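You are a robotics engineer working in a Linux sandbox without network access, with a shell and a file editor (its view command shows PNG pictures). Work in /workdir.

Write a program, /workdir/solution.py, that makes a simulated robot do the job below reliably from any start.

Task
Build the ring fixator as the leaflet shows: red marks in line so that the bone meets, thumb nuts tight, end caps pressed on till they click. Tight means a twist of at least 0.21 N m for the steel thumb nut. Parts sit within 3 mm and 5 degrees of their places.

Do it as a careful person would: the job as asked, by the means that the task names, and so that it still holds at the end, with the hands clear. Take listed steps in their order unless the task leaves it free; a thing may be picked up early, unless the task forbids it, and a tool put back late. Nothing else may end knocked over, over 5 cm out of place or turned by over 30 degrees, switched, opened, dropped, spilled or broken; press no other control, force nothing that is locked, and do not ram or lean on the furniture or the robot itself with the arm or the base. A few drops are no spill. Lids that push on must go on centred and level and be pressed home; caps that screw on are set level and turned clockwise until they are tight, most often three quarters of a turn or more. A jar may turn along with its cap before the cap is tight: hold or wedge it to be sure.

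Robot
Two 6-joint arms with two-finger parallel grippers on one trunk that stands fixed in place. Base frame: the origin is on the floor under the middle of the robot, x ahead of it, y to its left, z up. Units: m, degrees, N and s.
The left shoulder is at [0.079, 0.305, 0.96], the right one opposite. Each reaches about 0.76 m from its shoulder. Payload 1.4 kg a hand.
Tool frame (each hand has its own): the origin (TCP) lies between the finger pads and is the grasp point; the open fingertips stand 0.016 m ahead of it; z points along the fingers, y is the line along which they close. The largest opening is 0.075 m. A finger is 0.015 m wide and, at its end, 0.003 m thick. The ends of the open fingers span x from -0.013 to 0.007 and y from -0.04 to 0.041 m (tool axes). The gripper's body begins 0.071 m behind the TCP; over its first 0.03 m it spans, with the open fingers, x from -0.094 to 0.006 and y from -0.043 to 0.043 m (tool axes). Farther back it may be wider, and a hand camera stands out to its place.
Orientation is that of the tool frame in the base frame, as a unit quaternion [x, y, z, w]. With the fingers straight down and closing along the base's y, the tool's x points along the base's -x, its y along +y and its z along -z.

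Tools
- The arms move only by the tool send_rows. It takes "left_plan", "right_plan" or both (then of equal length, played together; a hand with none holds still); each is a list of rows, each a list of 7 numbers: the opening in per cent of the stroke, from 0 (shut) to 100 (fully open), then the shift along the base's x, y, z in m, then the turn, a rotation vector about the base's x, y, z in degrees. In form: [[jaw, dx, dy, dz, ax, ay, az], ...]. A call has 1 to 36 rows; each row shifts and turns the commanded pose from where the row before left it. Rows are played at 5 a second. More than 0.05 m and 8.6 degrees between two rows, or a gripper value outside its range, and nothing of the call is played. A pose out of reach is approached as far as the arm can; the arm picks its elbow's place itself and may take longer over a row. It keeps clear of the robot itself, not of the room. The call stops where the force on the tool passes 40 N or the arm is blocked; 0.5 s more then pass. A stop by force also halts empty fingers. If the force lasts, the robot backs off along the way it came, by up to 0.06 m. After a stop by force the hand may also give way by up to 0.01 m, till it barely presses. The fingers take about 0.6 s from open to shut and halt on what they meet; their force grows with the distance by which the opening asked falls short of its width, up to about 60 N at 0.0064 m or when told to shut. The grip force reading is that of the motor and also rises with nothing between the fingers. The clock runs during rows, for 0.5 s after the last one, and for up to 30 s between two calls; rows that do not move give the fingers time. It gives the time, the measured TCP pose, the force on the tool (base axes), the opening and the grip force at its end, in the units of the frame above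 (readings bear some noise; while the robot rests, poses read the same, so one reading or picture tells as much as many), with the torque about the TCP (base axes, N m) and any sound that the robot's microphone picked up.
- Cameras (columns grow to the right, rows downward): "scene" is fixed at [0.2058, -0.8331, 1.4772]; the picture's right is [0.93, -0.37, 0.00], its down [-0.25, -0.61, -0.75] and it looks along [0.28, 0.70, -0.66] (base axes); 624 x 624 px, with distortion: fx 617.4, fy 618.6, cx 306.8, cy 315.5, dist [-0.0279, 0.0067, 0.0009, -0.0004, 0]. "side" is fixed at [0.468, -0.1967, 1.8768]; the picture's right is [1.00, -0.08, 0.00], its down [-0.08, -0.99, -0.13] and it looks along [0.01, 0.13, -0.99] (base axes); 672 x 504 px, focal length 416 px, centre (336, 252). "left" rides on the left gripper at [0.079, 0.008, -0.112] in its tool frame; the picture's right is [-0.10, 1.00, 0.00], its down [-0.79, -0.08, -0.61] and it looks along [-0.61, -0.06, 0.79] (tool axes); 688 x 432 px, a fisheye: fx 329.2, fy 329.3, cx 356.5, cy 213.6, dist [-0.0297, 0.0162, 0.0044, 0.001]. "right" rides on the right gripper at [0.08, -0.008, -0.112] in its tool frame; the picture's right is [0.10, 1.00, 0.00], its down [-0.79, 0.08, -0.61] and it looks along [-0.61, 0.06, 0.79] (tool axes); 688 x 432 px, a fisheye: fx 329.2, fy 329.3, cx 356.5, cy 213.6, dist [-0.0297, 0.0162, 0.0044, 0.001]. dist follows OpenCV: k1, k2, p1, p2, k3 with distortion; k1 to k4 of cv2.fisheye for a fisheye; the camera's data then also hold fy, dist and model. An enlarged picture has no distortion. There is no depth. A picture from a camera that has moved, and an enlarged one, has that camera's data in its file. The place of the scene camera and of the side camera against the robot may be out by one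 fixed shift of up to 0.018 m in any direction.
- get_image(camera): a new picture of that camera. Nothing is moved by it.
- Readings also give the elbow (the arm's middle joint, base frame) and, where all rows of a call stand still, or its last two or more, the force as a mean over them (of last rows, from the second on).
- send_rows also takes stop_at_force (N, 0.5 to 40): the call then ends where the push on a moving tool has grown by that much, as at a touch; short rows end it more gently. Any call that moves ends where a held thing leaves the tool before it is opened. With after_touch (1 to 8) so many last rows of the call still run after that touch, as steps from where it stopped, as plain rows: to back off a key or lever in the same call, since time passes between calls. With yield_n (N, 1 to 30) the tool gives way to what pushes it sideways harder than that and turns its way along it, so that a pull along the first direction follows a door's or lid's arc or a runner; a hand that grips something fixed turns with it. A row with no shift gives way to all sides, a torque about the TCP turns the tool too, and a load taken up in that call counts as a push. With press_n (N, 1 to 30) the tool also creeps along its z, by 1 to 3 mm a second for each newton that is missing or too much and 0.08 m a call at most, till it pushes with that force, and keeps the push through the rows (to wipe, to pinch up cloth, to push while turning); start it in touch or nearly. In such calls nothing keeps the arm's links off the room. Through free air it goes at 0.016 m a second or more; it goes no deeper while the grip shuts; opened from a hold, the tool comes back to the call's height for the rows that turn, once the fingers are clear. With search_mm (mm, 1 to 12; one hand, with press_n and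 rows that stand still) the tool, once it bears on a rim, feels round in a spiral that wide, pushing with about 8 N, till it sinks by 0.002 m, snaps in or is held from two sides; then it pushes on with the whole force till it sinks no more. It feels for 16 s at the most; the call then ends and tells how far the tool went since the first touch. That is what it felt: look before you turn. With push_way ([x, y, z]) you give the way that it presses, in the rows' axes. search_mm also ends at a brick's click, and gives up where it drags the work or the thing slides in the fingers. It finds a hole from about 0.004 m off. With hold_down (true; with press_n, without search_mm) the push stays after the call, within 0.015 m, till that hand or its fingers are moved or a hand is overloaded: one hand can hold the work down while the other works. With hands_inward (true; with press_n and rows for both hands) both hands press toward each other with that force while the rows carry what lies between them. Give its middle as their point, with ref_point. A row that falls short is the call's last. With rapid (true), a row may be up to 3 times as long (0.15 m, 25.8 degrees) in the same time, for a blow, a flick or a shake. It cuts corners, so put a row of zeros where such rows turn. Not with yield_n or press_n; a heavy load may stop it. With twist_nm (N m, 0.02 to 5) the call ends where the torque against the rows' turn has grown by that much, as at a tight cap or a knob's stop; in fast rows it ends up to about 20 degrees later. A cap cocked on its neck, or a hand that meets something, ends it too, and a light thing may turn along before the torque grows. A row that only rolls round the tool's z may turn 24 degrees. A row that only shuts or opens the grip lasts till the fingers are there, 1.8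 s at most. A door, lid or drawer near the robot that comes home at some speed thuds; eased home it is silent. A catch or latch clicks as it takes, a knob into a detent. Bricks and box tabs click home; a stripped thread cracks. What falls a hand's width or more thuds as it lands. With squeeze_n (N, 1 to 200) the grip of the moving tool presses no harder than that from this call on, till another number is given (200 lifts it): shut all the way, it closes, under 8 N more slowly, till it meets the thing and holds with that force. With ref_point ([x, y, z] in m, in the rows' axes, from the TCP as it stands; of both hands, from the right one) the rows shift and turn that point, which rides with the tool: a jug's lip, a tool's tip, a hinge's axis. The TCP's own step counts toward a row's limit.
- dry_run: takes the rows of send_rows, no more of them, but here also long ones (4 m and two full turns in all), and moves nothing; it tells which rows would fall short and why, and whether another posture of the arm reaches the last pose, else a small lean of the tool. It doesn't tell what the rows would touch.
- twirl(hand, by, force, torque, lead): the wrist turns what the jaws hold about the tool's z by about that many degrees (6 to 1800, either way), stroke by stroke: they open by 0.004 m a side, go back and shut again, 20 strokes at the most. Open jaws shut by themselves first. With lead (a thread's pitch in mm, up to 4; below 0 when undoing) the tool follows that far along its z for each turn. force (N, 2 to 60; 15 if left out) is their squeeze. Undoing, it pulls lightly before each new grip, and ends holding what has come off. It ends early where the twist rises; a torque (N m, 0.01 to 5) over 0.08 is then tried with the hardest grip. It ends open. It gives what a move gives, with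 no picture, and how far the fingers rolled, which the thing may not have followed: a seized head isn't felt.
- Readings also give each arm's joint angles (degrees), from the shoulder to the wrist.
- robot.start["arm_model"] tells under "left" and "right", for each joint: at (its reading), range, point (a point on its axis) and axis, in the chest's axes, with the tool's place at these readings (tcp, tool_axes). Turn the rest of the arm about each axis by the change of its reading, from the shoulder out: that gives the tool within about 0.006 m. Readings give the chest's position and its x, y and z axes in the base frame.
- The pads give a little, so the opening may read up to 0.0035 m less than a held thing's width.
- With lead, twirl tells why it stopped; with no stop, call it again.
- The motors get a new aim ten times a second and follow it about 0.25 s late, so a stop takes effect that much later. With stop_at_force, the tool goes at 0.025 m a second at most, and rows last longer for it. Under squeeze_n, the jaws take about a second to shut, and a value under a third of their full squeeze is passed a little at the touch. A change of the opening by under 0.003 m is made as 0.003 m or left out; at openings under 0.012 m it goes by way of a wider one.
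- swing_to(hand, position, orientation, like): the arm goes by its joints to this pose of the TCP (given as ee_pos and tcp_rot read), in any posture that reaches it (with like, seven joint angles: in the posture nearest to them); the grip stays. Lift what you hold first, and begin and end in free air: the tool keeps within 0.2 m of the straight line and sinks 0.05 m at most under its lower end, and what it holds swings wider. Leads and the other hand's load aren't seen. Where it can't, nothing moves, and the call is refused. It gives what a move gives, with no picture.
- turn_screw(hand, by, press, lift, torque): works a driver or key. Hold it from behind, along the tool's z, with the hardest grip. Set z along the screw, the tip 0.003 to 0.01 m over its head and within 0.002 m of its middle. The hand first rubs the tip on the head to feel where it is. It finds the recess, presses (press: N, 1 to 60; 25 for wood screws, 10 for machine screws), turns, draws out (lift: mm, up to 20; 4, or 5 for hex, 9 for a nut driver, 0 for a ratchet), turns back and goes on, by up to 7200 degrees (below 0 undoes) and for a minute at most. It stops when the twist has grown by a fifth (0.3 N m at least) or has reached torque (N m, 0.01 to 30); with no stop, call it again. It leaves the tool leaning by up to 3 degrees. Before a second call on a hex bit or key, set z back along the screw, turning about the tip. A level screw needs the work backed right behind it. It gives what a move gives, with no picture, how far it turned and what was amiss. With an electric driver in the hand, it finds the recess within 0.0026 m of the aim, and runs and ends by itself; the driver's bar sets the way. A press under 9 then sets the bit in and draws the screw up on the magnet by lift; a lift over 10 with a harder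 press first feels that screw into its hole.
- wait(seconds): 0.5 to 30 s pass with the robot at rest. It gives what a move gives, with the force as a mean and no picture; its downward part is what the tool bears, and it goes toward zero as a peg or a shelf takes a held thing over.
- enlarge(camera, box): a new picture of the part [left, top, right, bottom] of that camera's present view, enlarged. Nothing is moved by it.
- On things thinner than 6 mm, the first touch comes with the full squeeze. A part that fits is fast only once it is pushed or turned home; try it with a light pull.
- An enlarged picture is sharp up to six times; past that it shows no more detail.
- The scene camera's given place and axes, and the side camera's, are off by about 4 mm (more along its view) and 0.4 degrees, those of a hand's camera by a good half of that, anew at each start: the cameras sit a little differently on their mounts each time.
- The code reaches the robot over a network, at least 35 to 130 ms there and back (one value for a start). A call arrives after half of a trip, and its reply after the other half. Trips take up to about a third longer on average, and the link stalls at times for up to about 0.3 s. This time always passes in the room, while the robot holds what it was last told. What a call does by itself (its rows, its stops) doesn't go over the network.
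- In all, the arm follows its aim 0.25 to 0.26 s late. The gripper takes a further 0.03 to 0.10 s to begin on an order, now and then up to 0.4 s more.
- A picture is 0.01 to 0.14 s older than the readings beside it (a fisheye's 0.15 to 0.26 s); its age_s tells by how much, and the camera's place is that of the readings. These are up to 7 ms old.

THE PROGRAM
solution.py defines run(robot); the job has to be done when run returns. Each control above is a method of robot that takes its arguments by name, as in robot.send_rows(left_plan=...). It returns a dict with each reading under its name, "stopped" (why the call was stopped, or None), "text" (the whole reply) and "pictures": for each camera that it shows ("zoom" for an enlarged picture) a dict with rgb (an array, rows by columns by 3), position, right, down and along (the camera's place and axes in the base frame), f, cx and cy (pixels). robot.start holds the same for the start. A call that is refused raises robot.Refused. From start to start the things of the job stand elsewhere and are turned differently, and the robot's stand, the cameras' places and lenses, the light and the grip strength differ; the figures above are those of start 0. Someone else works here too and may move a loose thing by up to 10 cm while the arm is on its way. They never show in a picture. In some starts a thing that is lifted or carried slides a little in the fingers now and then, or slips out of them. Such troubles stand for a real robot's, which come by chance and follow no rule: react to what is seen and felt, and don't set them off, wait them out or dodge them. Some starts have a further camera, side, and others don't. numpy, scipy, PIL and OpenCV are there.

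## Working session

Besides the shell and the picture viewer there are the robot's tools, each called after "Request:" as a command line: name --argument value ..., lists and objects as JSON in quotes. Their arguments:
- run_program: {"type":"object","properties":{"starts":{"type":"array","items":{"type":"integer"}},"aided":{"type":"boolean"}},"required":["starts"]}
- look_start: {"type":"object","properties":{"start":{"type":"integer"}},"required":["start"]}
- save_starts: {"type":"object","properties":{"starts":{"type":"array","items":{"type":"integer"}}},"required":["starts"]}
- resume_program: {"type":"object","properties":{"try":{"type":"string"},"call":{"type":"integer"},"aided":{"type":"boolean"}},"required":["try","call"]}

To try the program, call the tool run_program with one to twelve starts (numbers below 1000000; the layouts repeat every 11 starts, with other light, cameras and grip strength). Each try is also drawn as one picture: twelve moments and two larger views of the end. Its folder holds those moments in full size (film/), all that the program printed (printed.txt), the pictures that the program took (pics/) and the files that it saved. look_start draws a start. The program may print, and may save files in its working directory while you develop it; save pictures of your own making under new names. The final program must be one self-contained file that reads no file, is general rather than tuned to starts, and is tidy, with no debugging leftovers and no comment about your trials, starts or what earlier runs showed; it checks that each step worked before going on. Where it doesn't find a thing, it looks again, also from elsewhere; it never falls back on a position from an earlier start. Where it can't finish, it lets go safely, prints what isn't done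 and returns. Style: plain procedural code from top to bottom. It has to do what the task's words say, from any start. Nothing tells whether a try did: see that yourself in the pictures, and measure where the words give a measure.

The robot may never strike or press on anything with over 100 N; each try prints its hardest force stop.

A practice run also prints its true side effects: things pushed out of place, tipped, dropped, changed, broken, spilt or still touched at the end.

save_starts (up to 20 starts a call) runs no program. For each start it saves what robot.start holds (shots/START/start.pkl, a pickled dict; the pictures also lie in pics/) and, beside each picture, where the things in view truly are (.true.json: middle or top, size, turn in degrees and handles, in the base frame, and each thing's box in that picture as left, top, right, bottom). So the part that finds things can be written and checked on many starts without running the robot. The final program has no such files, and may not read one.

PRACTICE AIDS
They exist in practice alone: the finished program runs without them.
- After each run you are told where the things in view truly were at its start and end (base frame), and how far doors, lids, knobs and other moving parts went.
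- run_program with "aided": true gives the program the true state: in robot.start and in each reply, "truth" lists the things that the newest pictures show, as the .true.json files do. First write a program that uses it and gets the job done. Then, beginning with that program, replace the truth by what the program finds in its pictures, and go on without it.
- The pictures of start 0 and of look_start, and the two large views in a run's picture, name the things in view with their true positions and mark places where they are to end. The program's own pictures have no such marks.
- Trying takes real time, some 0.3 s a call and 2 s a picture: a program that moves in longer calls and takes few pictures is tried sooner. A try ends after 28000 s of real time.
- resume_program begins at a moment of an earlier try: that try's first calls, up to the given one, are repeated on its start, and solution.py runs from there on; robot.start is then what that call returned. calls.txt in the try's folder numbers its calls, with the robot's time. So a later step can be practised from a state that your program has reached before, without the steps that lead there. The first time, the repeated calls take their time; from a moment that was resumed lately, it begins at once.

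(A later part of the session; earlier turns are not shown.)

```bash
cd /workdir && ls && wc -l src/*.py && ls runs | tail -20
```

```text
all.py
build.py
cam.py
d.py
dbg.py
dev.py
dims.py
e1.py
e10.py
e11.py
e12.py
e13.py
e14.py
e15.py
e16.py
e17.py
e18.py
e2.py
e20.py
e21.py
e22.py
e23.py
e24.py
e25.py
e3.py
e31.py
e32.py
e33.py
e34.py
e35.py
e4.py
e5.py
e6.py
e7.py
e8.py
e9.py
ed.py
ed1.py
kin.py
lg.py
lint.py
models.py
mont.py
old
pics
rec.py
runs
shots
show.py
solution.py
src
start0
t1.py
t10.py
t100.py
t101.py
t102.py
t103.py
t104.py
t105.py
t106.py
t107.py
t108.py
t109.py
t11.py
t110.py
t111.py
t112.py
t113.py
t114.py
t115.py
t116.py
t117.py
t118.py
t119.py
t12.py
t120.py
t13.py
t14.py
t15.py
t16.py
t17.py
t18.py
t19.py
t2.py
t20.py
t21.py
t22.py
t23.py
t24.py
t25.py
t26.py
t27.py
t28.py
t29.py
t3.py
t30.py
t31.py
t32.py
t33.py
t34.py
t35.py
t36.py
t37.py
t38.py
t4.py
t40.py
t41.py
t42.py
t43.py
t44.py
t45.py
t46.py
t47.py
t48.py
t49.py
t5.py
t50.py
t51.py
t52.py
t53.py
t54.py
t55.py
t56.py
t57.py
t58.py
t59.py
t6.py
t60.py
t61.py
t62.py
t63.py
t64.py
t65.py
t66.py
t67.py
t68.py
t69.py
t7.py
t70.py
t71.py
t72.py
t73.py
t74.py
t75.py
t76.py
t77.py
t78.py
t79.py
t8.py
t80.py
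t81.py
t82.py
t83.py
t84.py
t85.py
t86.py
t87.py
t88.py
t89.py
t9.py
t90.py
t91.py
t92.py
t93.py
t94.py
t95.py
t96.py
t97.py
t98.py
t99.py
tmp
tr.py
tv.sh
vis.py
xlib.py
xp.py
   93 src/00_head.py
  107 src/10_geom.py
  121 src/20_kin.py
   84 src/30_cam.py
  148 src/40_move.py
  184 src/50_plan.py
  129 src/55_models.py
  115 src/60_vis.py
  136 src/65_find.py
  301 src/66_survey.py
  358 src/70_handle.py
  213 src/80_main.py
 1989 total
042_start126
042_start127
042_start128
042_start129
042_start130
042_start131
042_start132
042_start133
042_start134
042_start135
044_start125
044_start126
044_start127
044_start128
044_start129
044_start130
044_start131
044_start132
044_start133
044_start134
```

```bash
cd /workdir && cat src/70_handle.py
```

```text
# ---------------------------------------------------------------- picking up

def blocks_of(kind, T):
    """A part as convex blocks, a little larger than it is."""
    part = PARTS[kind]
    if 'ring' not in kind:
        return [outline_of(T, part['r'] + 0.002, -0.001, part['height'])]
    cuts = [[polar(r, a, z) for r in (0.0485, 0.072) for z in (-0.0005, RING_T + 0.0005)] for a in np.arange(25) * np.pi / 12]
    return [apply(T, a + b) for a, b in zip(cuts, cuts[1:])] + [outline_of(T, part['width'] / 2 + 0.002, -part['hang'], part['height'])]


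def picture_of(job, arm, kind, T, margin):
    part = PARTS[kind]
    return photo(job, arm, outline_of(T, part['r'] + margin, -margin, part['height'] + margin))


def is_hidden(job, thing, eye):
    """Whether other things stand between the eye and most of this part."""
    points, blocked = obstacles(job, thing), []
    for p in apply(thing['pose'], np.linspace(0, UP * PARTS[thing['kind']]['height'], 5)):
        along = (points - p)[:, :2] @ (eye - p)[:2] / ((eye - p)[:2] ** 2).sum()
        off = points - p - along[:, None] * (eye - p)
        blocked.append(((along > 0) & (along < 1) & (np.hypot(*off[:, :2].T) < 0.004) & (off[:, 2] > 0)).any())
    return np.mean(blocked) > 0.5


def locate(job, arm, thing, margin):
    """Measures a part's pose anew, if it is within margin of where it was last seen and nothing hides it."""
    kind, T = thing['kind'], thing['pose']
    pic = picture_of(job, arm, kind, T, margin)
    T, share = match(pic, kind, [T], pic['f'] * margin / np.linalg.norm(T[:3, 3] - pic['pose'][:3, 3]), 0.005)
    if share >= (0.6 if is_upright(T) else 0.5) and colour_share(pic, kind, T) >= (0.5 if share < 0.85 else 0.2):
        thing.update(pose=T, share=1.0)
    elif not is_hidden(job, thing, pic['pose'][:3, 3]):
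        raise Unseen('the %s is not where it was' % kind)


def check_hold(job, arm):
    """Measures how the part sits in the fingers, in which it may have slid or turned."""
    kind, held = arm['load']['kind'], arm['held']
    pic = picture_of(job, arm, kind, tool(arm) @ held, 0.009)
    pic['covered'][:] = 0
    cover(pic, [apply(pic['tool'], b) for b in gripper_blocks(arm['opening'] - 0.003)[:-1]])
    best, (rolls, enough) = (None, 0.55), (range(-9, 10, 3), 0.8) if 'ring' in kind else ([0], 0.88)
    for pitch, roll in sorted(itertools.product(range(-16, 17, 4), rolls), key=np.linalg.norm):
        T = pic['tool'] @ upright(GRIP_POINT) @ twist([0, 0, 0, 0, pitch * DEG, roll * DEG]) @ upright(-GRIP_POINT) @ held
        T, _ = slide(pic, T, part_edges(kind), int(pic['f'] * 0.09), (0.98, 0.99, 1, 1.01, 1.02))
        T, share = fit_part(pic, kind, T, [0.002] * 3 + [0.03, 0.03, free_turn(kind, 0.05)], (8, 8, 5, 3, 2, 2))
        best = max(best, (T, share - 0.004 * np.hypot(pitch, roll)), key=lambda found: found[1])
        if share > enough:
            break
    if best[0] is None:
        raise Unseen('the %s does not show in the fingers' % kind)
    arm['held'] = inv(pic['tool']) @ best[0]


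def check_room(job, way, known):
    """Sees whether the hand can still get at a part that has turned out not to be at its known pose."""
    thing = way['thing']
    kind, part, T = thing['kind'], PARTS[thing['kind']], thing['pose']
    T = shifted(T, UP * max(0, job['table'] - outline_of(T, part['r'], 0, part['height'])[:, 2].min()))
    if np.linalg.norm(untwist(inv(known) @ T)[:5] * [1, 1, 1, 0.05, 0.05]) > 0.007:
        costs = gripping_costs(job, way['arm'], kind, lowered(T, way['lower']), way['tilt'], obstacles(job, thing))
        if costs[np.abs(HEADINGS - way['pick']) < (4 if is_plumb(known) else 20) * DEG].min() == np.inf:
            thing.update(pose=T, measured=True)
            raise Mishap('the %s has been shifted' % kind)


def grasp(job, way, gape=GAPE):
    """Takes hold of a part, after a look from above it and another from between the fingers."""
    def target():
        return grip_on(kind, lowered(thing['pose'], way['lower']), way['pick'], way['tilt'])

    arm, thing, kind = way['arm'], way['thing'], way['thing']['kind']
    part, job['site'] = PARTS[kind], thing['pose']
    arm['jaw'] = part['width'] + gape + 0.006
    travel(job, arm, shifted(target(), UP * 0.04))
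    locate(job, arm, thing, 0.018)
    check_room(job, way, job['site'])
    arm['jaw'] = part['width'] + gape
    straddle(job, arm, target())
    known = thing['pose']
    with contextlib.suppress(Unseen):
        locate(job, arm, thing, 0.005)
    check_room(job, way, known)
    if np.linalg.norm(apply(tool(arm), GRIP_POINT) - apply(target(), GRIP_POINT)) > 0.0018:
        settle(job, arm, target(), 0.001, 0.001)
    held = inv(tool(arm)) @ thing['pose']
    held[1, 3] -= apply(held, UP * (part['grip'] - way['lower']))[1]
    set_jaw(job, arm, 0, 1, squeeze_n=200)
    if abs(arm['opening'] + 0.0017 - part['width']) > 0.005:
        raise Mishap('the fingers did not close on the %s' % kind)
    arm.update(held=held, load=thing, heard='')


def pick_up(job, way):
    arm, thing = way['arm'], way['thing']
    thing['pose'] = way['start']
    grasp(job, way)
    note_place(job, thing)
    glide(job, arm, shifted(tool(arm), UP * (0.025 + PARTS[thing['kind']]['hang'])), 0.012, rest=0)


def held_at(arm, T, heading):
    """The pose T for the held part; any but a ring is spun about its own axis to give the hand that heading."""
    if 'ring' in arm['load']['kind']:
        return T
    wanted, given = polar(1, heading + np.pi / 2) @ T[:3, :3], arm['held'][1, :3]
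    return T @ upright([0, 0, 0], np.arctan2(wanted[1], wanted[0]) - np.arctan2(given[1], given[0]))


def let_go(job, arm, width):
    """Eases the hand's push, opens and goes up."""
    T = tool(arm)
    glide(job, arm, T, rest=0)
    arm.update(held=None, load=None)
    set_jaw(job, arm, width, 4)
    rise = max(0.01, job['table'] + ROD_TOP + 0.025 - T[2, 3]) if apart(T, job['base']) < 0.1 else 0.03
    glide(job, arm, shifted(T, UP * rise), 0.015, rest=0)


# ---------------------------------------------------------------- putting on the rods

def rods_edges(job):
    """The model of what still shows of the rods."""
    tops = [max([BASE_RING_Z] + [PARTS[t['kind']]['seat'] + (RING_T if t['rod'] is None else PARTS[t['kind']]['height'])
                                for t in job['things'] if t['placed'] and t['rod'] in (None, rod)]) for rod in range(3)]
    return combined([lambda eye, p=p, top=top: rod_edges(eye, p, top) for p, top in zip(RODS, tops) if top < ROD_TOP - 0.005], bone_of(job))


def bone_of(job):
    """Radius and top of the bone as far as it is built."""
    rings = [PARTS[t['kind']] for t in job['things'] if t['placed'] and t['rod'] is None]
    return max([(0.012, BASE_RING_Z + 0.012)] + [(part['width'] / 2, part['seat'] + part['height']) for part in rings])


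def frame_edges(job):
    """The model of the fixator's top storey: the last ring, what sits on it, and the rods."""
    placed = [t for t in job['things'] if t['placed']]
    floor = max([BASE_RING_Z - RING_T] + [PARTS[t['kind']]['seat'] for t in placed if t['rod'] is None])
    models = [raised(ring_edges, UP * floor), rods_edges(job)]
    for t in placed:
        if PARTS[t['kind']]['seat'] > floor and t['kind'] != 'thumb nut':
            models.append(raised(part_edges(t['kind']), RODS[t['rod']] + UP * PARTS[t['kind']]['seat']))
    return combined(models, bone_of(job))


def sight_frame(job, pic):
    """The fixator's pose as this picture has it, or None."""
    frame, spread = frame_edges(job), [0.003] * 3 + [0.002] * 3
    starts = job['base'], slide(pic, job['base'], frame, 30, (0.99, 1, 1.01))[0]
    T, share = max((fit(pic, T, frame, spread, (8, 5, 3, 2)) for T in starts), key=lambda found: found[1])
    T, _ = fit(pic, T, rods_edges(job), [0.0005] * 3 + [0.002] * 3, (3, 2, 2))
    return T if share > 0.5 else None


def line_up(job, way, rod):
    """Brings the held part just over the tip of its rod; gives the part's pose for when it is level with that tip."""
    arm, kind = way['arm'], way['thing']['kind']
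    place = UP * ROD_TOP + (0 if rod is None else RODS[rod])
    mouth = held_at(arm, job['base'] @ upright(place), way['place'])
    on_base = inv(job['base']) @ mouth
    above = shifted(mouth, UP * 0.014) @ inv(arm['held'])
    if apart(tool(arm), above) > 0.02:
        travel(job, arm, above)
    else:
        glide(job, arm, above, rest=2)
    check_hold(job, arm)
    for _ in range(4):
        settle(job, arm, shifted(mouth, UP * 0.004) @ inv(arm['held']), 0.0008, 0.002, 3)
        with contextlib.suppress(Unseen):
            check_hold(job, arm)
        pic = photo(job, arm, apply(job['base'], np.vstack([RODS + UP * z for z in (0.13, ROD_TOP)])), 20)
        cover(pic, blocks_of(kind, pic['tool'] @ arm['held']))
        seen = sight_frame(job, pic)
        mouth = mouth if seen is None else seen @ on_base
        off = inv(mouth) @ tool(arm) @ arm['held']
        miss = np.hypot(*off[:2, 3]) + (rod is None) * 0.06 * abs(yaw_of(off))
        if miss < 0.0009:
            break
    if miss > 0.004:
        raise Mishap('the %s cannot be brought over its place' % kind)
    return mouth


def depth_on(arm, mouth):
    """Where the held part is, seen from the rod's tip."""
    return (tool(arm) @ arm['held'])[:3, 3] - mouth[:3, 3]


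def push_down(arm, mouth, d, force, sideways=0):
    return command(arm, shifted(mouth, d) @ inv(arm['held']), sideways - UP * force)


def find_hole(job, arm, mouth):
    """Presses the part lightly on the tip and, if need be, rubs it to and fro there until it sinks; tells whether it is on."""
    play(job, arm, [push_down(arm, mouth, UP * z, f) for z, f in ((0.002, 0), (0, 0), (-0.001, 0.6), (-0.001, 1.2), (-0.001, 1.8), (-0.001, 1.8))])
    d, rub = depth_on(arm, mouth), 0.5
    for k in range(16):
        if d[2] < -0.004 or np.hypot(*d[:2]) > 0.006:
            break
        goal = polar(0.0015 + 0.0001 * k, 0.76 * np.pi * k, d[2] - 0.001)
        toward = unit((goal - d) * [1, 1, 0])
        play(job, arm, [push_down(arm, mouth, d + s * (goal - d), 2.5, s * rub * toward) for s in (0.33, 0.67, 1, 1)])
        d = depth_on(arm, mouth)
        rub = np.clip(rub + 400 * (goal - d) @ toward, 0, 5)
    return d[2] < -0.004 and np.hypot(*d[:2]) < 0.006


def slide_down(job, arm, mouth, depth):
    """Guides the part down its rod, step by step as it follows, and harder where it sticks."""
    line, stalls = depth_on(arm, mouth) * [1, 1, 0], 0
    while stalls < 3:
        z = depth_on(arm, mouth)[2]
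        if z < 0.001 - depth:
            break
        step = min(0.016, depth + z)
        play(job, arm, [push_down(arm, mouth, line + UP * (z - k * step), 0.6 + stalls) for k in (0.25, 0.5, 0.75, 1)])
        stalls = stalls + 1 if z - depth_on(arm, mouth)[2] < 0.25 * step else 0


def put_on(job, way, rod):
    """Threads the held part on its rod, takes it down as far as the hand can go, and lets go once it is surely on."""
    arm, kind = way['arm'], way['thing']['kind']
    part = PARTS[kind]
    depth = ROD_TOP - part['seat'] - way['drop'] - part.get('rest', 0)
    for _ in range(4):
        mouth = line_up(job, way, rod)
        if find_hole(job, arm, mouth):
            slide_down(job, arm, mouth, depth)
            d = depth_on(arm, mouth)
            if -d[2] > min(depth - 0.004, 0.025) and np.hypot(*d[:2]) < 0.008:
                if kind == 'end cap':
                    press_cap(job, arm, mouth)
                let_go(job, arm, part['width'] + EASE)
                return
        glide(job, arm, shifted(tool(arm), UP * (0.012 - depth_on(arm, mouth)[2])), 0.008, rest=0)
    raise Mishap('the %s does not go on' % kind)


def height_on_rod(job, arm, kind, rod):
    """How far over its seat a part of this kind is on the rod, as the hand's camera shows it just now, or None."""
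    part, edges = PARTS[kind], part_edges(kind)
    pic = photo(job, arm, outline_of(job['base'], 0.07, max(part['seat'] - 0.045, 0.02), ROD_TOP + 0.006), 10)
    seen = sight_frame(job, pic)
    seat = (job['base'] if seen is None else seen) @ inv(job['base']) @ seat_of(job, kind, rod)
    if rod is not None:
        pic = picture_of(job, arm, kind, seat, 0.012) if part['height'] < 0.02 else pic
    starts = [T for z in np.arange(0, ROD_TOP - part['seat'], 0.001) for T in variants(kind, shifted(seat, UP * z))]
    start = max(starts, key=lambda T: agreement(pic, T, edges))
    T, share = fit(pic, start, edges, [0.0004, 0.0004, 0.002, 0.005, 0.005, free_turn(kind, 0.03)], (5, 3, 2, 2))
    return T[2, 3] - seat[2, 3] if share > 0.55 and colour_share(pic, kind, T) > 0.5 else None


def inspect(job, arm, kind, rod, heading):
    """Looks, from several sides if need be, how far over its seat the part is on the rod; None if it is not there."""
    target, heights = apply(seat_of(job, kind, rod), UP * PARTS[kind]['height'] / 2), []
    for aside, steep in ((0, 32), (35, 40), (-35, 40), (70, 30), (-70, 30)):
        if look_at(job, arm, target, heading + aside * DEG, steep, 0.24):
            z = height_on_rod(job, arm, kind, rod)
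            heights += [] if z is None else [z]
            if heights and (heights[-1] < PARTS[kind].get('rest', 0) + 0.002 or len(heights) > 1):
                break
    return min(heights, default=None)


# ---------------------------------------------------------------- end caps and thumb nuts

def has_clicked(arm):
    return any(sound in arm['heard'] for sound in ('snap', 'click'))


def bears_pull(job, arm, mouth):
    """Tells whether the held cap stays down under a light pull."""
    d = depth_on(arm, mouth)
    for pull in (1, 2, 3, 4, 0):
        play(job, arm, [push_down(arm, mouth, d, -pull)] * 2)
        if depth_on(arm, mouth)[2] - d[2] > 0.003:
            glide(job, arm, tool(arm))
            return False
    return True


def press_cap(job, arm, mouth):
    """Presses the held cap down, harder and harder, until it clicks; if no click is heard, it has to bear a pull."""
    force = 2
    while force < 29 and not has_clicked(arm):
        z = depth_on(arm, mouth)[2]
        play(job, arm, [push_down(arm, mouth, UP * z, force + more) for more in (1.5, 3, 3)])
        force += 3
    z = depth_on(arm, mouth)[2]
    play(job, arm, [push_down(arm, mouth, UP * z, f) for f in np.linspace(force, 0, 8)])
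    if not has_clicked(arm) and not bears_pull(job, arm, mouth):
        raise Mishap('the end cap does not click home')
    arm['load']['fast'] = True


def widest_swing(job, nut, rod):
    """The arm, its tilt and the first and last heading for the longest stroke round this nut."""
    p, points, best = apply(seat_of(job, 'thumb nut', rod), UP * NUT_GRIP), obstacles(job, nut), (0,)
    for arm, tilt in itertools.product(job['arms'].values(), TILTS):
        free = lowest_grip(job, p, tilt, PARTS['thumb nut']['width'] + GAPE, points) <= p[2]
        free &= reach(job, arm, p, p + UP * 0.045, tilt) > 9 * DEG
        ends = np.flatnonzero(np.diff(np.r_[0, free & (np.abs(HEADINGS) < 125 * DEG), 0])).reshape(-1, 2)
        for i, j in ends:
            worth = HEADINGS[j - 1] - HEADINGS[i] - 0.5 * abs(tilt - 35 * DEG)
            if worth > best[0]:
                best = worth, arm, tilt, HEADINGS[j - 1] - 2 * DEG, HEADINGS[i] + 2 * DEG
    if best[0] < 20 * DEG:
        raise Unfinished('there is no room to turn the thumb nut')
    return best[1:]


def swing(job, arm, p, tilt, first, last, push=0.0, rest=0):
    """Turns the hand about the upright line through p, from one heading to the other."""
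    headings = np.linspace(first, last, int(abs(last - first) / (8 * DEG)) + 2)[1:].tolist() + [last] * rest
    play(job, arm, [command(arm, grip_pose(p, heading, tilt), -UP * push) for heading in headings])


def stroke(job, arm, p, tilt, first, last, bears):
    """Turns the gripped nut, in small steps once it bears, until the twist is high enough; gives the heading reached and the twists felt."""
    heading, twists = first, [0, 0]
    while heading > last + DEG and np.median(twists[-3:]) < AIM_NM:
        bears = bears or twists[-1] > SEATED_NM
        step = 4 * DEG if bears else (first - last) / np.ceil((first - last) / (45 * DEG))
        swing(job, arm, p, tilt, heading, max(heading - step, last), 1.5, 3 * bears)
        heading = max(heading - step, last)
        twists.append(arm['torque'][2])
    return heading, twists


def tighten(job, nut, rod):
    """Screws the nut down stroke by stroke, with the hardest grip once it bears, until it is tight."""
    part = PARTS['thumb nut']
    arm, tilt, first, last = widest_swing(job, nut, rod)
    arm['jaw'] = part['width'] + GAPE
    p, lowest = apply(nut['pose'], UP * NUT_GRIP), job['table'] + part['seat'] + NUT_GRIP
    travel(job, arm, grip_pose(p + UP * 0.035, first, tilt))
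    straddle(job, arm, grip_pose(p, first, tilt))
    peaks, bears = [0], False
    for _ in range(int(9 * 2 * np.pi / (first - last)) + 6):
        set_jaw(job, arm, 0, 1, squeeze_n=200 if bears else 50)
        if abs(arm['opening'] + 0.0015 - part['width']) > 0.004:
            raise Mishap('the fingers did not close on the thumb nut')
        heading, twists = stroke(job, arm, p, tilt, first, last, bears)
        peaks.append(max(np.median(twists[i:i + 3]) for i in range(len(twists) - 2)))
        if peaks[-1] >= AIM_NM or min(peaks[-3:]) >= TIGHT_NM:
            nut['fast'] = True
            let_go(job, arm, part['width'] + GAPE)
            return
        bears = max(peaks[-1], twists[-1]) > SEATED_NM
        arm['jaw'] = part['width'] + GAPE
        swing(job, arm, p, tilt, heading, heading, rest=2)
        p[2] = max(p[2] - PITCH * (first - last) / (2 * np.pi), lowest)
        swing(job, arm, p, tilt, heading, first, rest=1)
    raise Mishap('the thumb nut does not get tight')
```

```bash
cd /workdir && cat src/00_head.py src/50_plan.py src/80_main.py
```

```text
"""Builds the ring fixator: spacers, rings, collars, thumb nuts and end caps, in the leaflet's order."""
import contextlib
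import itertools

import cv2
import numpy as np
from scipy.optimize import least_squares, lsq_linear
from scipy.spatial import ConvexHull
from scipy.spatial.transform import Rotation

DEG = np.pi / 180
UP = np.array([0.0, 0.0, 1.0])

# The arms' build (m, radians).
SHOULDER_OUT, UPPER_ARM, FOREARM, WRIST_LINK = 0.0203, 0.264, 0.252, 0.074
ELBOW_STRAIGHT = 13.65 * DEG
WRIST_TO_TCP = np.array([0.044, 0.0, 0.1664])
JOINT_RANGE = np.array([[-140, -85, 22, -87, -87, -117], [140, 115, 172, 87, 87, 117]]) * DEG
STIFFNESS = np.array([80.0, 80, 80, 10, 10, 10])
TRIM_LIMIT = np.array([0.6, 1.2, 1.5, 2.5, 1.5, 1.5]) * DEG
STROKE = OPEN = 0.075
REACH = 0.72
GRIP_POINT = np.array([0.0, 0.0, 0.009])
# The arm's column and the beam under it, from the shoulder; balls (middle and radius) round the camera, gripper and wrist.
COLUMN_R, BEAM_FRONT, BEAM_TOP = 0.085, 0.12, -0.085
HAND_BALLS = np.array([[0.088, 0, -0.123, 0.03], [-0.07, 0.04, -0.07, 0.03], [-0.07, -0.04, -0.07, 0.03], [-0.044, 0, -0.17, 0.04]])
# Balls round the motor that stands out from the wrist: how far out they are, and their radius.
MOTOR_OUT, MOTOR_R = np.array([0, 0.035, 0.07]), 0.045
# Cuts through a finger: z, x of its slanted edge and thickness, in the tool's axes.
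FINGER_CUTS = ((0.016, -0.007, 0.0025), (0.0, -0.0205, 0.005), (-0.012, -0.031, 0.007), (-0.024, -0.041, 0.0125),
               (-0.035, -0.05, 0.017), (-0.045, -0.067, 0.021), (-0.058, -0.095, 0.028))
# What is to be expected of the readings' errors: joint offsets, joint give per N m, the arm's footing, the camera's, and
# the slack in the first joint.
ERROR_MEAN = np.r_[np.zeros(6), np.array([0, 0.03, 0.11, 0.25, 0.3, 0.25]) * DEG, np.zeros(12), 0.11 * DEG]
ERROR_SPREAD = np.r_[np.array([0.5, 0.5, 0.6, 2.5, 1.5, 2.5]) * DEG, np.array([0.01, 0.04, 0.06, 0.15, 0.3, 0.3]) * DEG,
                     np.full(3, 0.01), np.full(3, 0.003), np.full(3, 0.0025), np.full(3, 0.0045), 0.04 * DEG]

# A picture's smoothed copy is burnt out above this value.
GLARE = 0.985

# The fixator. Its own axes: origin under the middle of the base plate, the red mark toward -x.
TABLE_GUESS = 0.74
ROD_TOP, ROD_R, THREAD_Z, BASE_RING_Z, RING_T, TRAY_T, STAND_TOP = 0.173, 0.00295, 0.1395, 0.028, 0.006, 0.008, 0.0435
PEG_R, PEG_TOP, POST_LENGTH, POST_WIDTH, POST_OUT = 0.003, 0.012, 0.08, 0.013, 0.057
TOOTH = 15 * DEG
RODS = np.array([[0.06, 0, 0], [-0.03, 0.05196, 0], [-0.03, -0.05196, 0]])
# Parts in the leaflet's order. A part's origin is under its middle, a ring's under the middle of its plate.
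# seat: the origin's height on the fixator; grip: height and width at which it is held; hang: how far it reaches below its
# origin; care: how much is made of guiding it right down to its seat; rest: how far short of that it stops when it is only laid on.
PARTS = {
    'short spacer': dict(colour='green', r=0.008, bore=0.00435, height=0.040, seat=0.028, grip=0.032, width=0.016, hang=0, care=60),
    'blue ring': dict(colour='blue', r=0.07, height=0.035, seat=0.068, grip=0.027, width=0.024, hang=0.028, care=400, weight=0.9,
                      bolts=(30, 90, 210, 270)),
    'long spacer': dict(colour='dark', r=0.008, bore=0.00435, height=0.055, seat=0.074, grip=0.047, width=0.016, hang=0, care=60),
    'gold ring': dict(colour='gold', r=0.07, height=0.041, seat=0.129, grip=0.028, width=0.036, hang=0.033, care=400, weight=1.0,
                      bolts=(90, 150, 270, 330)),
    'collar': dict(colour='pale', r=0.0085, bore=0.00435, height=0.009, seat=0.135, grip=0.0105, width=0.017, hang=0, care=100),
    'thumb nut': dict(colour='pale', r=0.014, bore=0.00316, height=0.015, seat=0.144, grip=0.013, width=0.028, hang=0, care=1e5,
                      rest=0.006),
    'end cap': dict(colour='orange', r=0.007, bore=0, height=0.016, seat=0.163, grip=0.0135, width=0.014, hang=0, care=1e5, rest=0.001),
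}
# Parts that are alike at both ends, and small parts that are not.
TUBES, ONE_WAY = ('short spacer', 'long spacer', 'collar'), ('thumb nut', 'end cap')
NUT_GRIP, PITCH = 0.009, 0.001
# Twists (N m) as they read, joint friction included: a thumb nut has come to its seat; it is tight if it bears that much
# stroke after stroke; it is aimed for.
SEATED_NM, TIGHT_NM, AIM_NM = 0.11, 0.25, 0.33
# Places (x, y) at which to look for the base.
BASE_LOOKS = ((0.52, 0.04), (0.5, 0.25), (0.42, 0.12), (0.52, -0.2), (0.64, 0.0), (0.42, -0.08), (0.42, 0.34))
# Looks at the base: heading off the arm's own, steepness, distance, angle below the fingers, roll (degrees and m).
CALIBRATION_VIEWS = ((0, 52, 0.33, 14, 0), (30, 48, 0.28, 12, 25), (55, 45, 0.27, 16, -15), (25, 28, 0.31, 20, -20),
                     (0, 22, 0.33, 20, 0), (-25, 28, 0.31, 20, 20), (-55, 45, 0.27, 16, 15), (-30, 48, 0.28, 12, -25),
                     (0, 62, 0.29, 10, 0), (0, 35, 0.42, 14, 0))
# Looks for the parts: heading off the arm's own, steepness, and the places (x, and y to either side of the base).
TILES = ((0.42, 0.2), (0.6, 0.2), (0.42, 0.4), (0.6, 0.4))
FAR_TILES = ((0.3, 0.06), (0.26, 0.3), (0.32, 0.56), (0.52, 0.58), (0.72, 0.1), (0.74, 0.32))
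SURVEY_ROUNDS = ((0, 55, TILES), (35, 55, TILES), (0, 60, FAR_TILES), (-30, 68, TILES + FAR_TILES))
CLOSE_LOOKS = ((0, 62), (40, 52), (-40, 56), (15, 75))
# Places on the table at which a part may be put down for a while, if they turn out to be bare, and where to look for more.
FRONT_STRIP = tuple((0.38, y) for y in np.arange(-0.36, 0.37, 0.18))
SPOTS = tuple(itertools.product(np.arange(0.28, 0.57, 0.04), np.arange(-0.48, 0.49, 0.04)))


class Mishap(Exception):
    """A step went wrong, but may be tried again."""


class Unseen(Mishap):
    """A part does not show where it should."""


class Unfinished(Exception):
    """The job cannot go on."""


# ---------------------------------------------------------------- room for the hand

CAMERA_BLOCKS = [np.array([[0.088, y, -0.123] + rotv([0, -37 * DEG, 0]) @ [x, 0, z]
                           for x in (-0.013, 0.013) for y in (-0.021, 0.021) for z in (-0.014, 0.014)]),
                 np.array([[x, y + s * x / 10, z] for x in (-0.016, 0.088) for y, s in ((-0.006, -1), (0.006, 1)) for z in (-0.11, -0.128)])]
CELL, MAP_ORIGIN, MAP_SHAPE = 0.002, np.array([-0.25, -0.1]), (231, 101)
HEADINGS = np.arange(-150, 151, 3) * DEG
TILTS, ANY_TILTS = np.arange(15, 66, 5) * DEG, np.arange(-150, 156, 5) * DEG
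POST_TOPS = np.array([[x, side * POST_OUT + y, 0] for side in (-1, 1) for x in np.linspace(-0.52, 0.52, 22) * POST_LENGTH
                      for y in np.linspace(-0.6, 0.6, 4) * POST_WIDTH])
GAPE, EASE = 0.014, 0.007
EASY = 18
UNDERSIDES = {}


def underside(tilt, opening):
    """A map of how high the hand's underside is over its grip point, with a margin all round; heading along the first axis."""
    key = round(tilt, 3), round(opening, 3)
    if key not in UNDERSIDES:
        cells = MAP_ORIGIN + CELL * np.indices(MAP_SHAPE).reshape(2, -1).T
        heights = np.ones(len(cells))
        for block in gripper_blocks(opening) + CAMERA_BLOCKS:
            planes = ConvexHull(apply(grip_pose(np.zeros(3), 0.0, tilt + 1e-3) @ twist([0, 0, 0, 1e-3, 0, 0]), block)).equations
            z = -(cells @ planes[:, :2].T + planes[:, 3] - 0.001) / np.where(np.abs(planes[:, 2]) < 1e-9, 1e-9, planes[:, 2])
            low, high = z[:, planes[:, 2] <= -1e-9].max(1), z[:, planes[:, 2] > -1e-9].min(1)
            heights = np.where(low <= high, np.minimum(heights, low), heights)
        heights = cv2.erode(heights.reshape(MAP_SHAPE), cv2.getStructuringElement(cv2.MORPH_ELLIPSE, (3, 3)))
        UNDERSIDES[key] = np.pad(heights[1:-1, 1:-1] - 0.002, 1, constant_values=1)
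    return UNDERSIDES[key]


def disc(r, z, r_in=0.0):
    """Points that cover a disc or ring."""
    radii = np.linspace(r_in, r, int((r - r_in) / 0.007) + 2)
    return np.vstack([polar(s, np.linspace(0, 2 * np.pi, int(s * 1400) + 2), z) for s in radii])


def tops(thing):
    part = PARTS[thing['kind']]
    if 'ring' in thing['kind']:
        bolts = [disc(0.005, 0.0115) + polar(0.06, a * DEG) for a in part['bolts']]
        points = [disc(0.07, RING_T, 0.05), disc(part['width'] / 2, part['height'])] + bolts
    else:
        points = [disc(part['r'], z) for z in np.linspace(part['height'], 0, 1 if is_upright(thing['pose']) else 12)]
    return apply(thing['pose'], np.vstack(points))


def obstacles(job, but=None):
    """Points on the tops of everything that is on the table."""
    points = [apply(job['base'], np.vstack([disc(ROD_R, ROD_TOP) + rod for rod in RODS] + [disc(0.071, BASE_RING_Z + 0.006, 0.05)]))]
    points += [tops(thing) for thing in job['things'] if thing is not but]
    points += [apply(T, disc(0.075, 0, 0.045)) for T in job['stands'] if all(apart(T, posts) > 0.04 for posts in job['posts'])]
    points += [apply(T, POST_TOPS) for T in job['posts']] + [apply(T, disc(PEG_R, PEG_TOP)) for T in job['pegs']]
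    return np.vstack(points)


def lowest_grip(job, p, tilt, opening, points):
    """For each heading, how low the grip point may come over the place p."""
    d = points[np.hypot(*(points - p)[:, :2].T) < 0.26] - np.r_[p[:2], 0]
    d = np.vstack([d, [0, 0, -9]])
    c, s = np.cos(HEADINGS)[:, None], np.sin(HEADINGS)[:, None]
    i = np.clip(np.rint((c * d[:, 0] + s * d[:, 1] - MAP_ORIGIN[0]) / CELL).astype(int), 0, MAP_SHAPE[0] - 1)
    j = np.clip(np.rint((c * d[:, 1] - s * d[:, 0] - MAP_ORIGIN[1]) / CELL).astype(int), 0, MAP_SHAPE[1] - 1)
    under = underside(tilt, opening)
    return np.maximum((d[:, 2] - under[i, j]).max(1), job['table'] + TRAY_T - min(under[:90].min(), under[150:].min()))


def wrist_is_clear(job, arm, T):
    """For an array of poses: whether the wrist's motor keeps off the rods and the table."""
    q = ik(arm, T)
    pitch = q[:, 1:4].sum(1)
    X = T[:, :3, 3] - T[:, :3, :3] @ WRIST_TO_TCP + MOTOR_OUT[:, None, None] * polar(-np.cos(pitch), q[:, 0], np.sin(pitch))
    over_rod = np.linalg.norm((X[:, :, None] - apply(job['base'], RODS))[..., :2], axis=3).min(2) < MOTOR_R
    return (X[..., 2] - MOTOR_R > job['table'] + np.where(over_rod, ROD_TOP, TRAY_T)).all(0)


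def reach(job, arm, low, high, tilt):
    """The arm's least leeway on the way from a low place to a high one, for each heading."""
    low, high = grip_pose(low, HEADINGS, tilt), grip_pose(high, HEADINGS, tilt)
    return np.where(wrist_is_clear(job, arm, low), np.minimum(leeway(arm, low), leeway(arm, high)), 0)


def seat_of(job, kind, rod):
    """The pose in which a part is to end; rings have no rod of their own."""
    return job['base'] @ upright((0 if rod is None else RODS[rod]) + UP * PARTS[kind]['seat'])


def strain(job, p, leeways):
    """A cost for each heading at p: for joints near their limits, for a hand that comes from behind, and for what has failed there."""
    costs = 2 * np.maximum(15 - leeways / DEG, 0) - 0.03 * np.minimum(leeways / DEG, 40) + 0.2 * np.maximum(np.abs(HEADINGS) / DEG - 100, 0)
    for T in job['failed']:
        costs += 4 * (apart(T, upright(p)) < 0.025) * (polar(1, HEADINGS + np.pi / 2) @ T[:3, 1] > 0.9)
    return np.where(leeways > 0, costs, np.inf)


def cramped(free):
    """A cost for headings that lie next to blocked ones."""
    return sum(1.0 - np.minimum(np.roll(free, k), np.roll(free, -k)) for k in (1, 2, 3))


def grip_place(kind, T):
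    """Where a part at T is gripped; a thin one that lies is gripped a little high, to keep the fingertips off the table."""
    lift = 0.004 * (abs(T[2, 2]) < 0.7 and PARTS[kind]['r'] < 0.01)
    return apply(upside_down(kind, T) if T[2, 2] < -0.7 else T, UP * PARTS[kind]['grip']) + UP * lift


def lowered(T, by):
    """The pose to aim at in order to grip a part at T so much nearer to its foot."""
    return T @ upright(-UP * by)


def grip_on(kind, T, heading, tilt):
    """The tool's pose on a part at T, with that tilt against the part's axis; a leaning part is taken along its lean."""
    lean, toward = lean_of(T)
    if is_plumb(T):
        lean, toward = np.round(lean / np.pi) * np.pi, heading
    heading, tilt = (toward, tilt - lean) if np.cos(heading - toward) > 0 else (toward + np.pi, tilt + lean)
    return grip_pose(grip_place(kind, T), heading, tilt)


def gripping_costs(job, arm, kind, T, tilt, points):
    """For each heading, the cost of having the hand on a part at T."""
    p, (lean, toward), costs = grip_place(kind, T), lean_of(T), np.full(len(HEADINGS), np.inf)
    for side in (1,) if is_plumb(T) else (1, -1):
        slant, fits = wrap(tilt - side * lean), is_plumb(T) | (side * np.cos(HEADINGS - toward) >= np.cos(1.51 * DEG))
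        if -42 * DEG < slant < 66 * DEG and fits.any():
            slant = np.round(slant / DEG) * DEG
            free = lowest_grip(job, p, slant, PARTS[kind]['width'] + GAPE, points) <= p[2]
            costs = np.where(free & fits, strain(job, p, reach(job, arm, p, p + UP * 0.04, slant)) + cramped(free), costs)
    return costs


def placing_costs(job, arm, kind, rod, tilt, points):
    """For each heading: its cost, and how far above its seat the part has to be let go."""
    part = PARTS[kind]
    p = apply(seat_of(job, kind, rod), UP * part['grip'])
    drops = np.maximum(lowest_grip(job, p, tilt, part['width'] + EASE, points) - p[2], 0)
    travel_on_rod = ROD_TOP - part['seat']
    leeways = reach(job, arm, p + UP * drops[:, None], p + UP * (travel_on_rod + 0.015), tilt)
    costs = strain(job, p, leeways) + part['care'] * drops + cramped(drops < drops.min() + 0.01)
    return np.where(drops < max(travel_on_rod - 0.02, 1e-4), costs, np.inf), drops


def grips(job, things, tilts):
    """All ways of getting hold of one of these things; a lying tube may be taken by either end, a spacer also by its middle."""
    for thing in things:
        kind, points, poses, lowers = thing['kind'], obstacles(job, thing), [thing['pose']], [0]
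        if kind in TUBES and not is_upright(thing['pose']):
            poses.append(upside_down(kind, thing['pose']))
            lowers += [PARTS[kind]['grip'] - PARTS[kind]['height'] / 2] * ('spacer' in kind)
        for T, lower, arm, tilt in itertools.product(poses, lowers, job['arms'].values(), tilts):
            picks = gripping_costs(job, arm, kind, lowered(T, lower), tilt, points) + 200 * lower
            if picks.min() < np.inf:
                yield dict(thing=thing, start=T, lower=lower, arm=arm, tilt=tilt, picks=picks, points=points)


def completed(way, goal, places, drops=np.zeros(len(HEADINGS))):
    """The way with the best headings for taking the part and for bringing it to goal; a ring has to come to goal's turn as well."""
    kind, costs = way['thing']['kind'], way['picks'][:, None] + places
    if 'ring' in kind:
        costs[np.abs(wrap(HEADINGS[:, None] - HEADINGS - yaw_of(way['start']) + yaw_of(goal))) > 1.51 * DEG] = np.inf
    i, j = np.unravel_index(costs.argmin(), costs.shape)
    slant = np.arccos(-grip_on(kind, way['start'], HEADINGS[i], way['tilt'])[2, 2])
    return dict(way, goal=goal, pick=HEADINGS[i], place=HEADINGS[j], drop=drops[j], cost=costs[i, j] + 0.15 * abs(slant / DEG - 35))


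def easiest(ways):
    return min((way for way in ways if way['cost'] < np.inf), key=lambda way: way['cost'], default=None)


def way_to_rod(job, things, rod):
    """The easiest way to bring one of these things to its place with one hand, or None."""
    kind = things[0]['kind']
    return easiest(completed(way, seat_of(job, kind, rod), *placing_costs(job, way['arm'], kind, rod, way['tilt'], way['points']))
                   for way in grips(job, things, TILTS) if not way['lower'])


def way_to_spot(job, things, goals, tilts=ANY_TILTS):
    """The easiest way to move one of these things to one of the goals, each a pose and the cost of going on from there, or None."""
    kind = things[0]['kind']
    return easiest(completed(way, T, onward + gripping_costs(job, way['arm'], kind, lowered(T, way['lower']), way['tilt'], way['points']))
                   for way in grips(job, things, tilts) for T, onward in goals)


# ---------------------------------------------------------------- setting parts aside

def free_spots(job, near):
    """The bare spots that are well clear of the fixator, the stands and wherever parts have been; the nearest first."""
    taken = [(job['base'], 0.14)] + [(T, 0.12) for T in job['stands']] + [(T, 0.055) for T in job['used']]
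    spots = [upright([x, y, job['table']]) for x, y in sorted(job['bare'])]
    return sorted((spot for spot in spots if all(apart(spot, T) > r for T, r in taken)), key=lambda spot: apart(spot, near))[:30]


def standing_places(job, thing):
    """Where a part may be stood: a ring on an empty stand, any other on the table."""
    if 'ring' not in thing['kind']:
        return free_spots(job, thing['pose'])
    rings = [other['pose'] for other in job['things'] if 'ring' in other['kind'] and other is not thing and not other['placed']]
    empty = [T for T in job['stands'] if all(apart(T, ring) > 0.14 for ring in rings)]
    return [T @ upright([0, 0, 0], a * DEG) for T in empty for a in (0, -30, 30, -60, 60, -90, 90, 180)]


def lying_places(job, thing, rod):
    """Where a part may be laid, or tipped from upside down, so that it is easy to take it on from there, and what that will cost."""
    kind, part, points, places = thing['kind'], PARTS[thing['kind']], obstacles(job, thing), []
    onward = [(arm, min(placing_costs(job, arm, kind, rod, 60 * DEG, points)[0].min(), 3 * EASY)) for arm in job['arms'].values()]
    for spot, a in itertools.product(free_spots(job, thing['pose']), np.arange(12) * np.pi / 6):
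        lying, tipped = (on_side(kind, spot[:3, 3] + UP * (part['r'] + z), a, lean * DEG) for z, lean in ((0, 90), (0.002, 100)))
        cost = min(gripping_costs(job, arm, kind, lying, 60 * DEG, points).min() + rest for arm, rest in onward)
        places.append((tipped if is_plumb(thing['pose']) else lying, cost))
    return sorted(places, key=lambda place: place[1])[:12]


def set_down(job, arm, goal, heading):
    """Puts the held part down at goal."""
    thing, T = arm['load'], held_at(arm, goal, heading)
    job['site'] = T
    travel(job, arm, shifted(T, UP * (0.02 + PARTS[thing['kind']]['hang'])) @ inv(arm['held']))
    with contextlib.suppress(Unseen):
        check_hold(job, arm)
    settle(job, arm, shifted(T, UP * 0.004) @ inv(arm['held']), 0.001, 0.002, 2)
    slide_down(job, arm, T, 0.004)
    thing['pose'] = pose(T[:3, :3], (tool(arm) @ arm['held'])[:3, 3])
    job['used'].append(thing['pose'])
    let_go(job, arm, PARTS[thing['kind']]['width'] + GAPE)


def put_aside(job, arm):
    """Stands the held part on a free spot; a ring, or a part that cannot be stood as it is held, goes back to where it was."""
    thing = arm['load']
    tilt, points = np.arctan2(-arm['held'][0, 2], -arm['held'][2, 2]), obstacles(job, thing)
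    for T in ([] if 'ring' in thing['kind'] else free_spots(job, thing['pose'])) + [thing['pose']]:
        costs = gripping_costs(job, arm, thing['kind'], T, tilt, points)
        if costs.min() < 10:
            break
    set_down(job, arm, T, HEADINGS[costs.argmin()])


def way_to_stand(job, things, rod):
    """The easiest way to stand one of these things where a hand can take it on to its place, or None."""
    others = dict(job, things=[thing for thing in job['things'] if thing is not things[0]])
    ways = [(T, way_to_rod(others, [dict(things[0], pose=T)], rod)) for T in standing_places(job, things[0])]
    return way_to_spot(job, things, [(T, way['cost']) for T, way in ways if way is not None])


def way_to_clear(job, things, rod):
    """A way to get a toppled one of these things into the open, or else to get a neighbour out of the way, or None."""
    def gap(other):
        return min(apart(other['pose'], thing['pose']) for thing in things)

    others = [thing for thing in job['things'] if not thing['placed'] and 'ring' not in thing['kind'] and gap(thing) < 0.14]
    for thing in sorted(others, key=gap):
        if not is_upright(thing['pose']):
            way = way_to_spot(job, [thing], lying_places(job, thing, rod))
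        else:
            way = gap(thing) > 0 and way_to_spot(job, [thing], [(T, 0) for T in standing_places(job, thing)], TILTS)
        if way:
            return way
    return None


def empty_hands(job):
    """Leaves a held part on its rod if it is there, else puts it aside; opens hands that are shut."""
    for arm, _ in itertools.product(job['arms'].values(), range(3)):
        try:
            if arm['load'] is not None:
                T = tool(arm) @ arm['held']
                if apart(T, job['base']) > 0.07 or T[2, 3] > job['table'] + ROD_TOP - 0.004:
                    put_aside(job, arm)
            if arm['jaw'] == 0:
                let_go(job, arm, arm['opening'] + GAPE)
        except Mishap as mishap:
            print('While freeing the hands, %s.' % mishap)


# ---------------------------------------------------------------- the job

def find_way(job, kind, rod):
    """A way to bring a part of this kind to its place; where there is no easy one, parts are first moved about on the table."""
    unsearched = list(FRONT_STRIP)
    if not loose(job, kind):
        survey(job, job['base'][:3, 3])
    if not loose(job, kind):
        raise Unfinished('no %s is to be found' % kind)
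    for _ in range(8):
        way = way_to_rod(job, loose(job, kind), rod)
        if way is not None and (way['cost'] <= EASY or rod is None):
            return way
        move = way_to_stand(job, loose(job, kind), rod)
        if way is not None and (move is None or move['cost'] > min(way['cost'], 1.5 * EASY)):
            return way
        move = move or way_to_clear(job, loose(job, kind), rod)
        if move is None and not unsearched:
            break
        if move is None:
            while unsearched:
                look_over(job, np.r_[unsearched.pop(), job['table'] + 0.02], 0, 62)
        else:
            pick_up(job, move)
            set_down(job, move['arm'], move['goal'], move['place'])
    job['site'] = loose(job, kind)[0]['pose']
    job['failed'].append(job['site'])
    raise Mishap('no hand can bring the %s to its place' % kind)


def recover(job, mishap):
    """Notes what has failed, and frees the hands; gives the place of the hand at the time."""
    print('Trying again: %s.' % mishap)
    job['failed'].append(tool(job['busy']))
    empty_hands(job)
    return job['failed'][-1]


def bring(job, kind, rod):
    """Gets a part of this kind on the rod; gives the way it came and how far over its seat it is."""
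    for _ in range(12):
        way, hand = None, job['base']
        try:
            way = find_way(job, kind, rod)
            pick_up(job, way)
            put_on(job, way, rod)
        except Mishap as mishap:
            hand = recover(job, mishap)
        z = inspect(job, way['arm'], kind, rod, way['place']) if way is not None and apart(hand, job['base']) < 0.12 else None
        if z is not None:
            return way, z
        look_again(job, job['site'])
    raise Unfinished('no %s could be put on' % kind)


def press_home(job, thing, rod):
    """Takes hold of a part that is on its rod but not home, and pushes it down."""
    part, points, best = PARTS[thing['kind']], obstacles(job, thing), (np.inf,)
    for arm, tilt in itertools.product(job['arms'].values(), TILTS):
        costs, drops = placing_costs(job, arm, thing['kind'], rod, tilt, points)
        costs = costs + 0.15 * abs(tilt / DEG - 35) + 1000 * drops
        if costs.min() < best[0]:
            best = costs.min(), arm, tilt, HEADINGS[costs.argmin()], drops[costs.argmin()]
    if best[0] == np.inf:
        raise Unfinished('the %s is stuck out of reach' % thing['kind'])
    _, arm, tilt, heading, drop = best
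    grasp(job, dict(arm=arm, thing=thing, pick=heading, tilt=tilt, lower=0), EASE + 0.002)
    mouth = upright(np.r_[thing['pose'][:2, 3], job['table'] + ROD_TOP], yaw_of(thing['pose']))
    slide_down(job, arm, mouth, ROD_TOP - part['seat'] - drop - part.get('rest', 0))
    if thing['kind'] == 'end cap':
        press_cap(job, arm, mouth)
    let_go(job, arm, part['width'] + EASE)


def install(job, kind, rod):
    """Brings a part to its seat, makes it fast if it is a nut or cap, and sees that it is so."""
    way, z = bring(job, kind, rod)
    for _ in range(8):
        thing = way['thing']
        if z < 0.002 and thing['fast']:
            thing.update(placed=True, rod=rod, pose=seat_of(job, kind, rod))
            return
        thing['pose'] = shifted(seat_of(job, kind, rod), UP * z)
        try:
            if kind == 'thumb nut' and z < PARTS[kind]['rest'] + 0.003:
                tighten(job, thing, rod)
            else:
                press_home(job, thing, rod)
        except Mishap as mishap:
            recover(job, mishap)
        if apart(thing['pose'], job['base']) > 0.08:
            way, z = bring(job, kind, rod)
        elif (z := inspect(job, way['arm'], kind, rod, way['place'])) is None:
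            break
    raise Unfinished('the %s does not go home' % kind)


def build(job, steps):
    for arm in job['arms'].values():
        calibrate(job, arm)
    survey(job, tool(job['arms']['right'])[:3, 3])
    while steps:
        install(job, *steps[0])
        steps.pop(0)


def run(robot):
    job = new_job(robot)
    steps = [(kind, rod) for kind in PARTS for rod in ([None] if 'ring' in kind else range(3))]
    try:
        build(job, steps)
        print('The fixator is built.')
    except (Unfinished, Mishap, robot.Refused) as trouble:
        print('Stopped: %s. Not done: %s.' % (trouble, ', '.join(kind for kind, _ in steps)))
        empty_hands(job)
    for arm in job['arms'].values():
        try:
            park(job, arm)
        except Mishap as mishap:
            print('While clearing the hands, %s.' % mishap)
```

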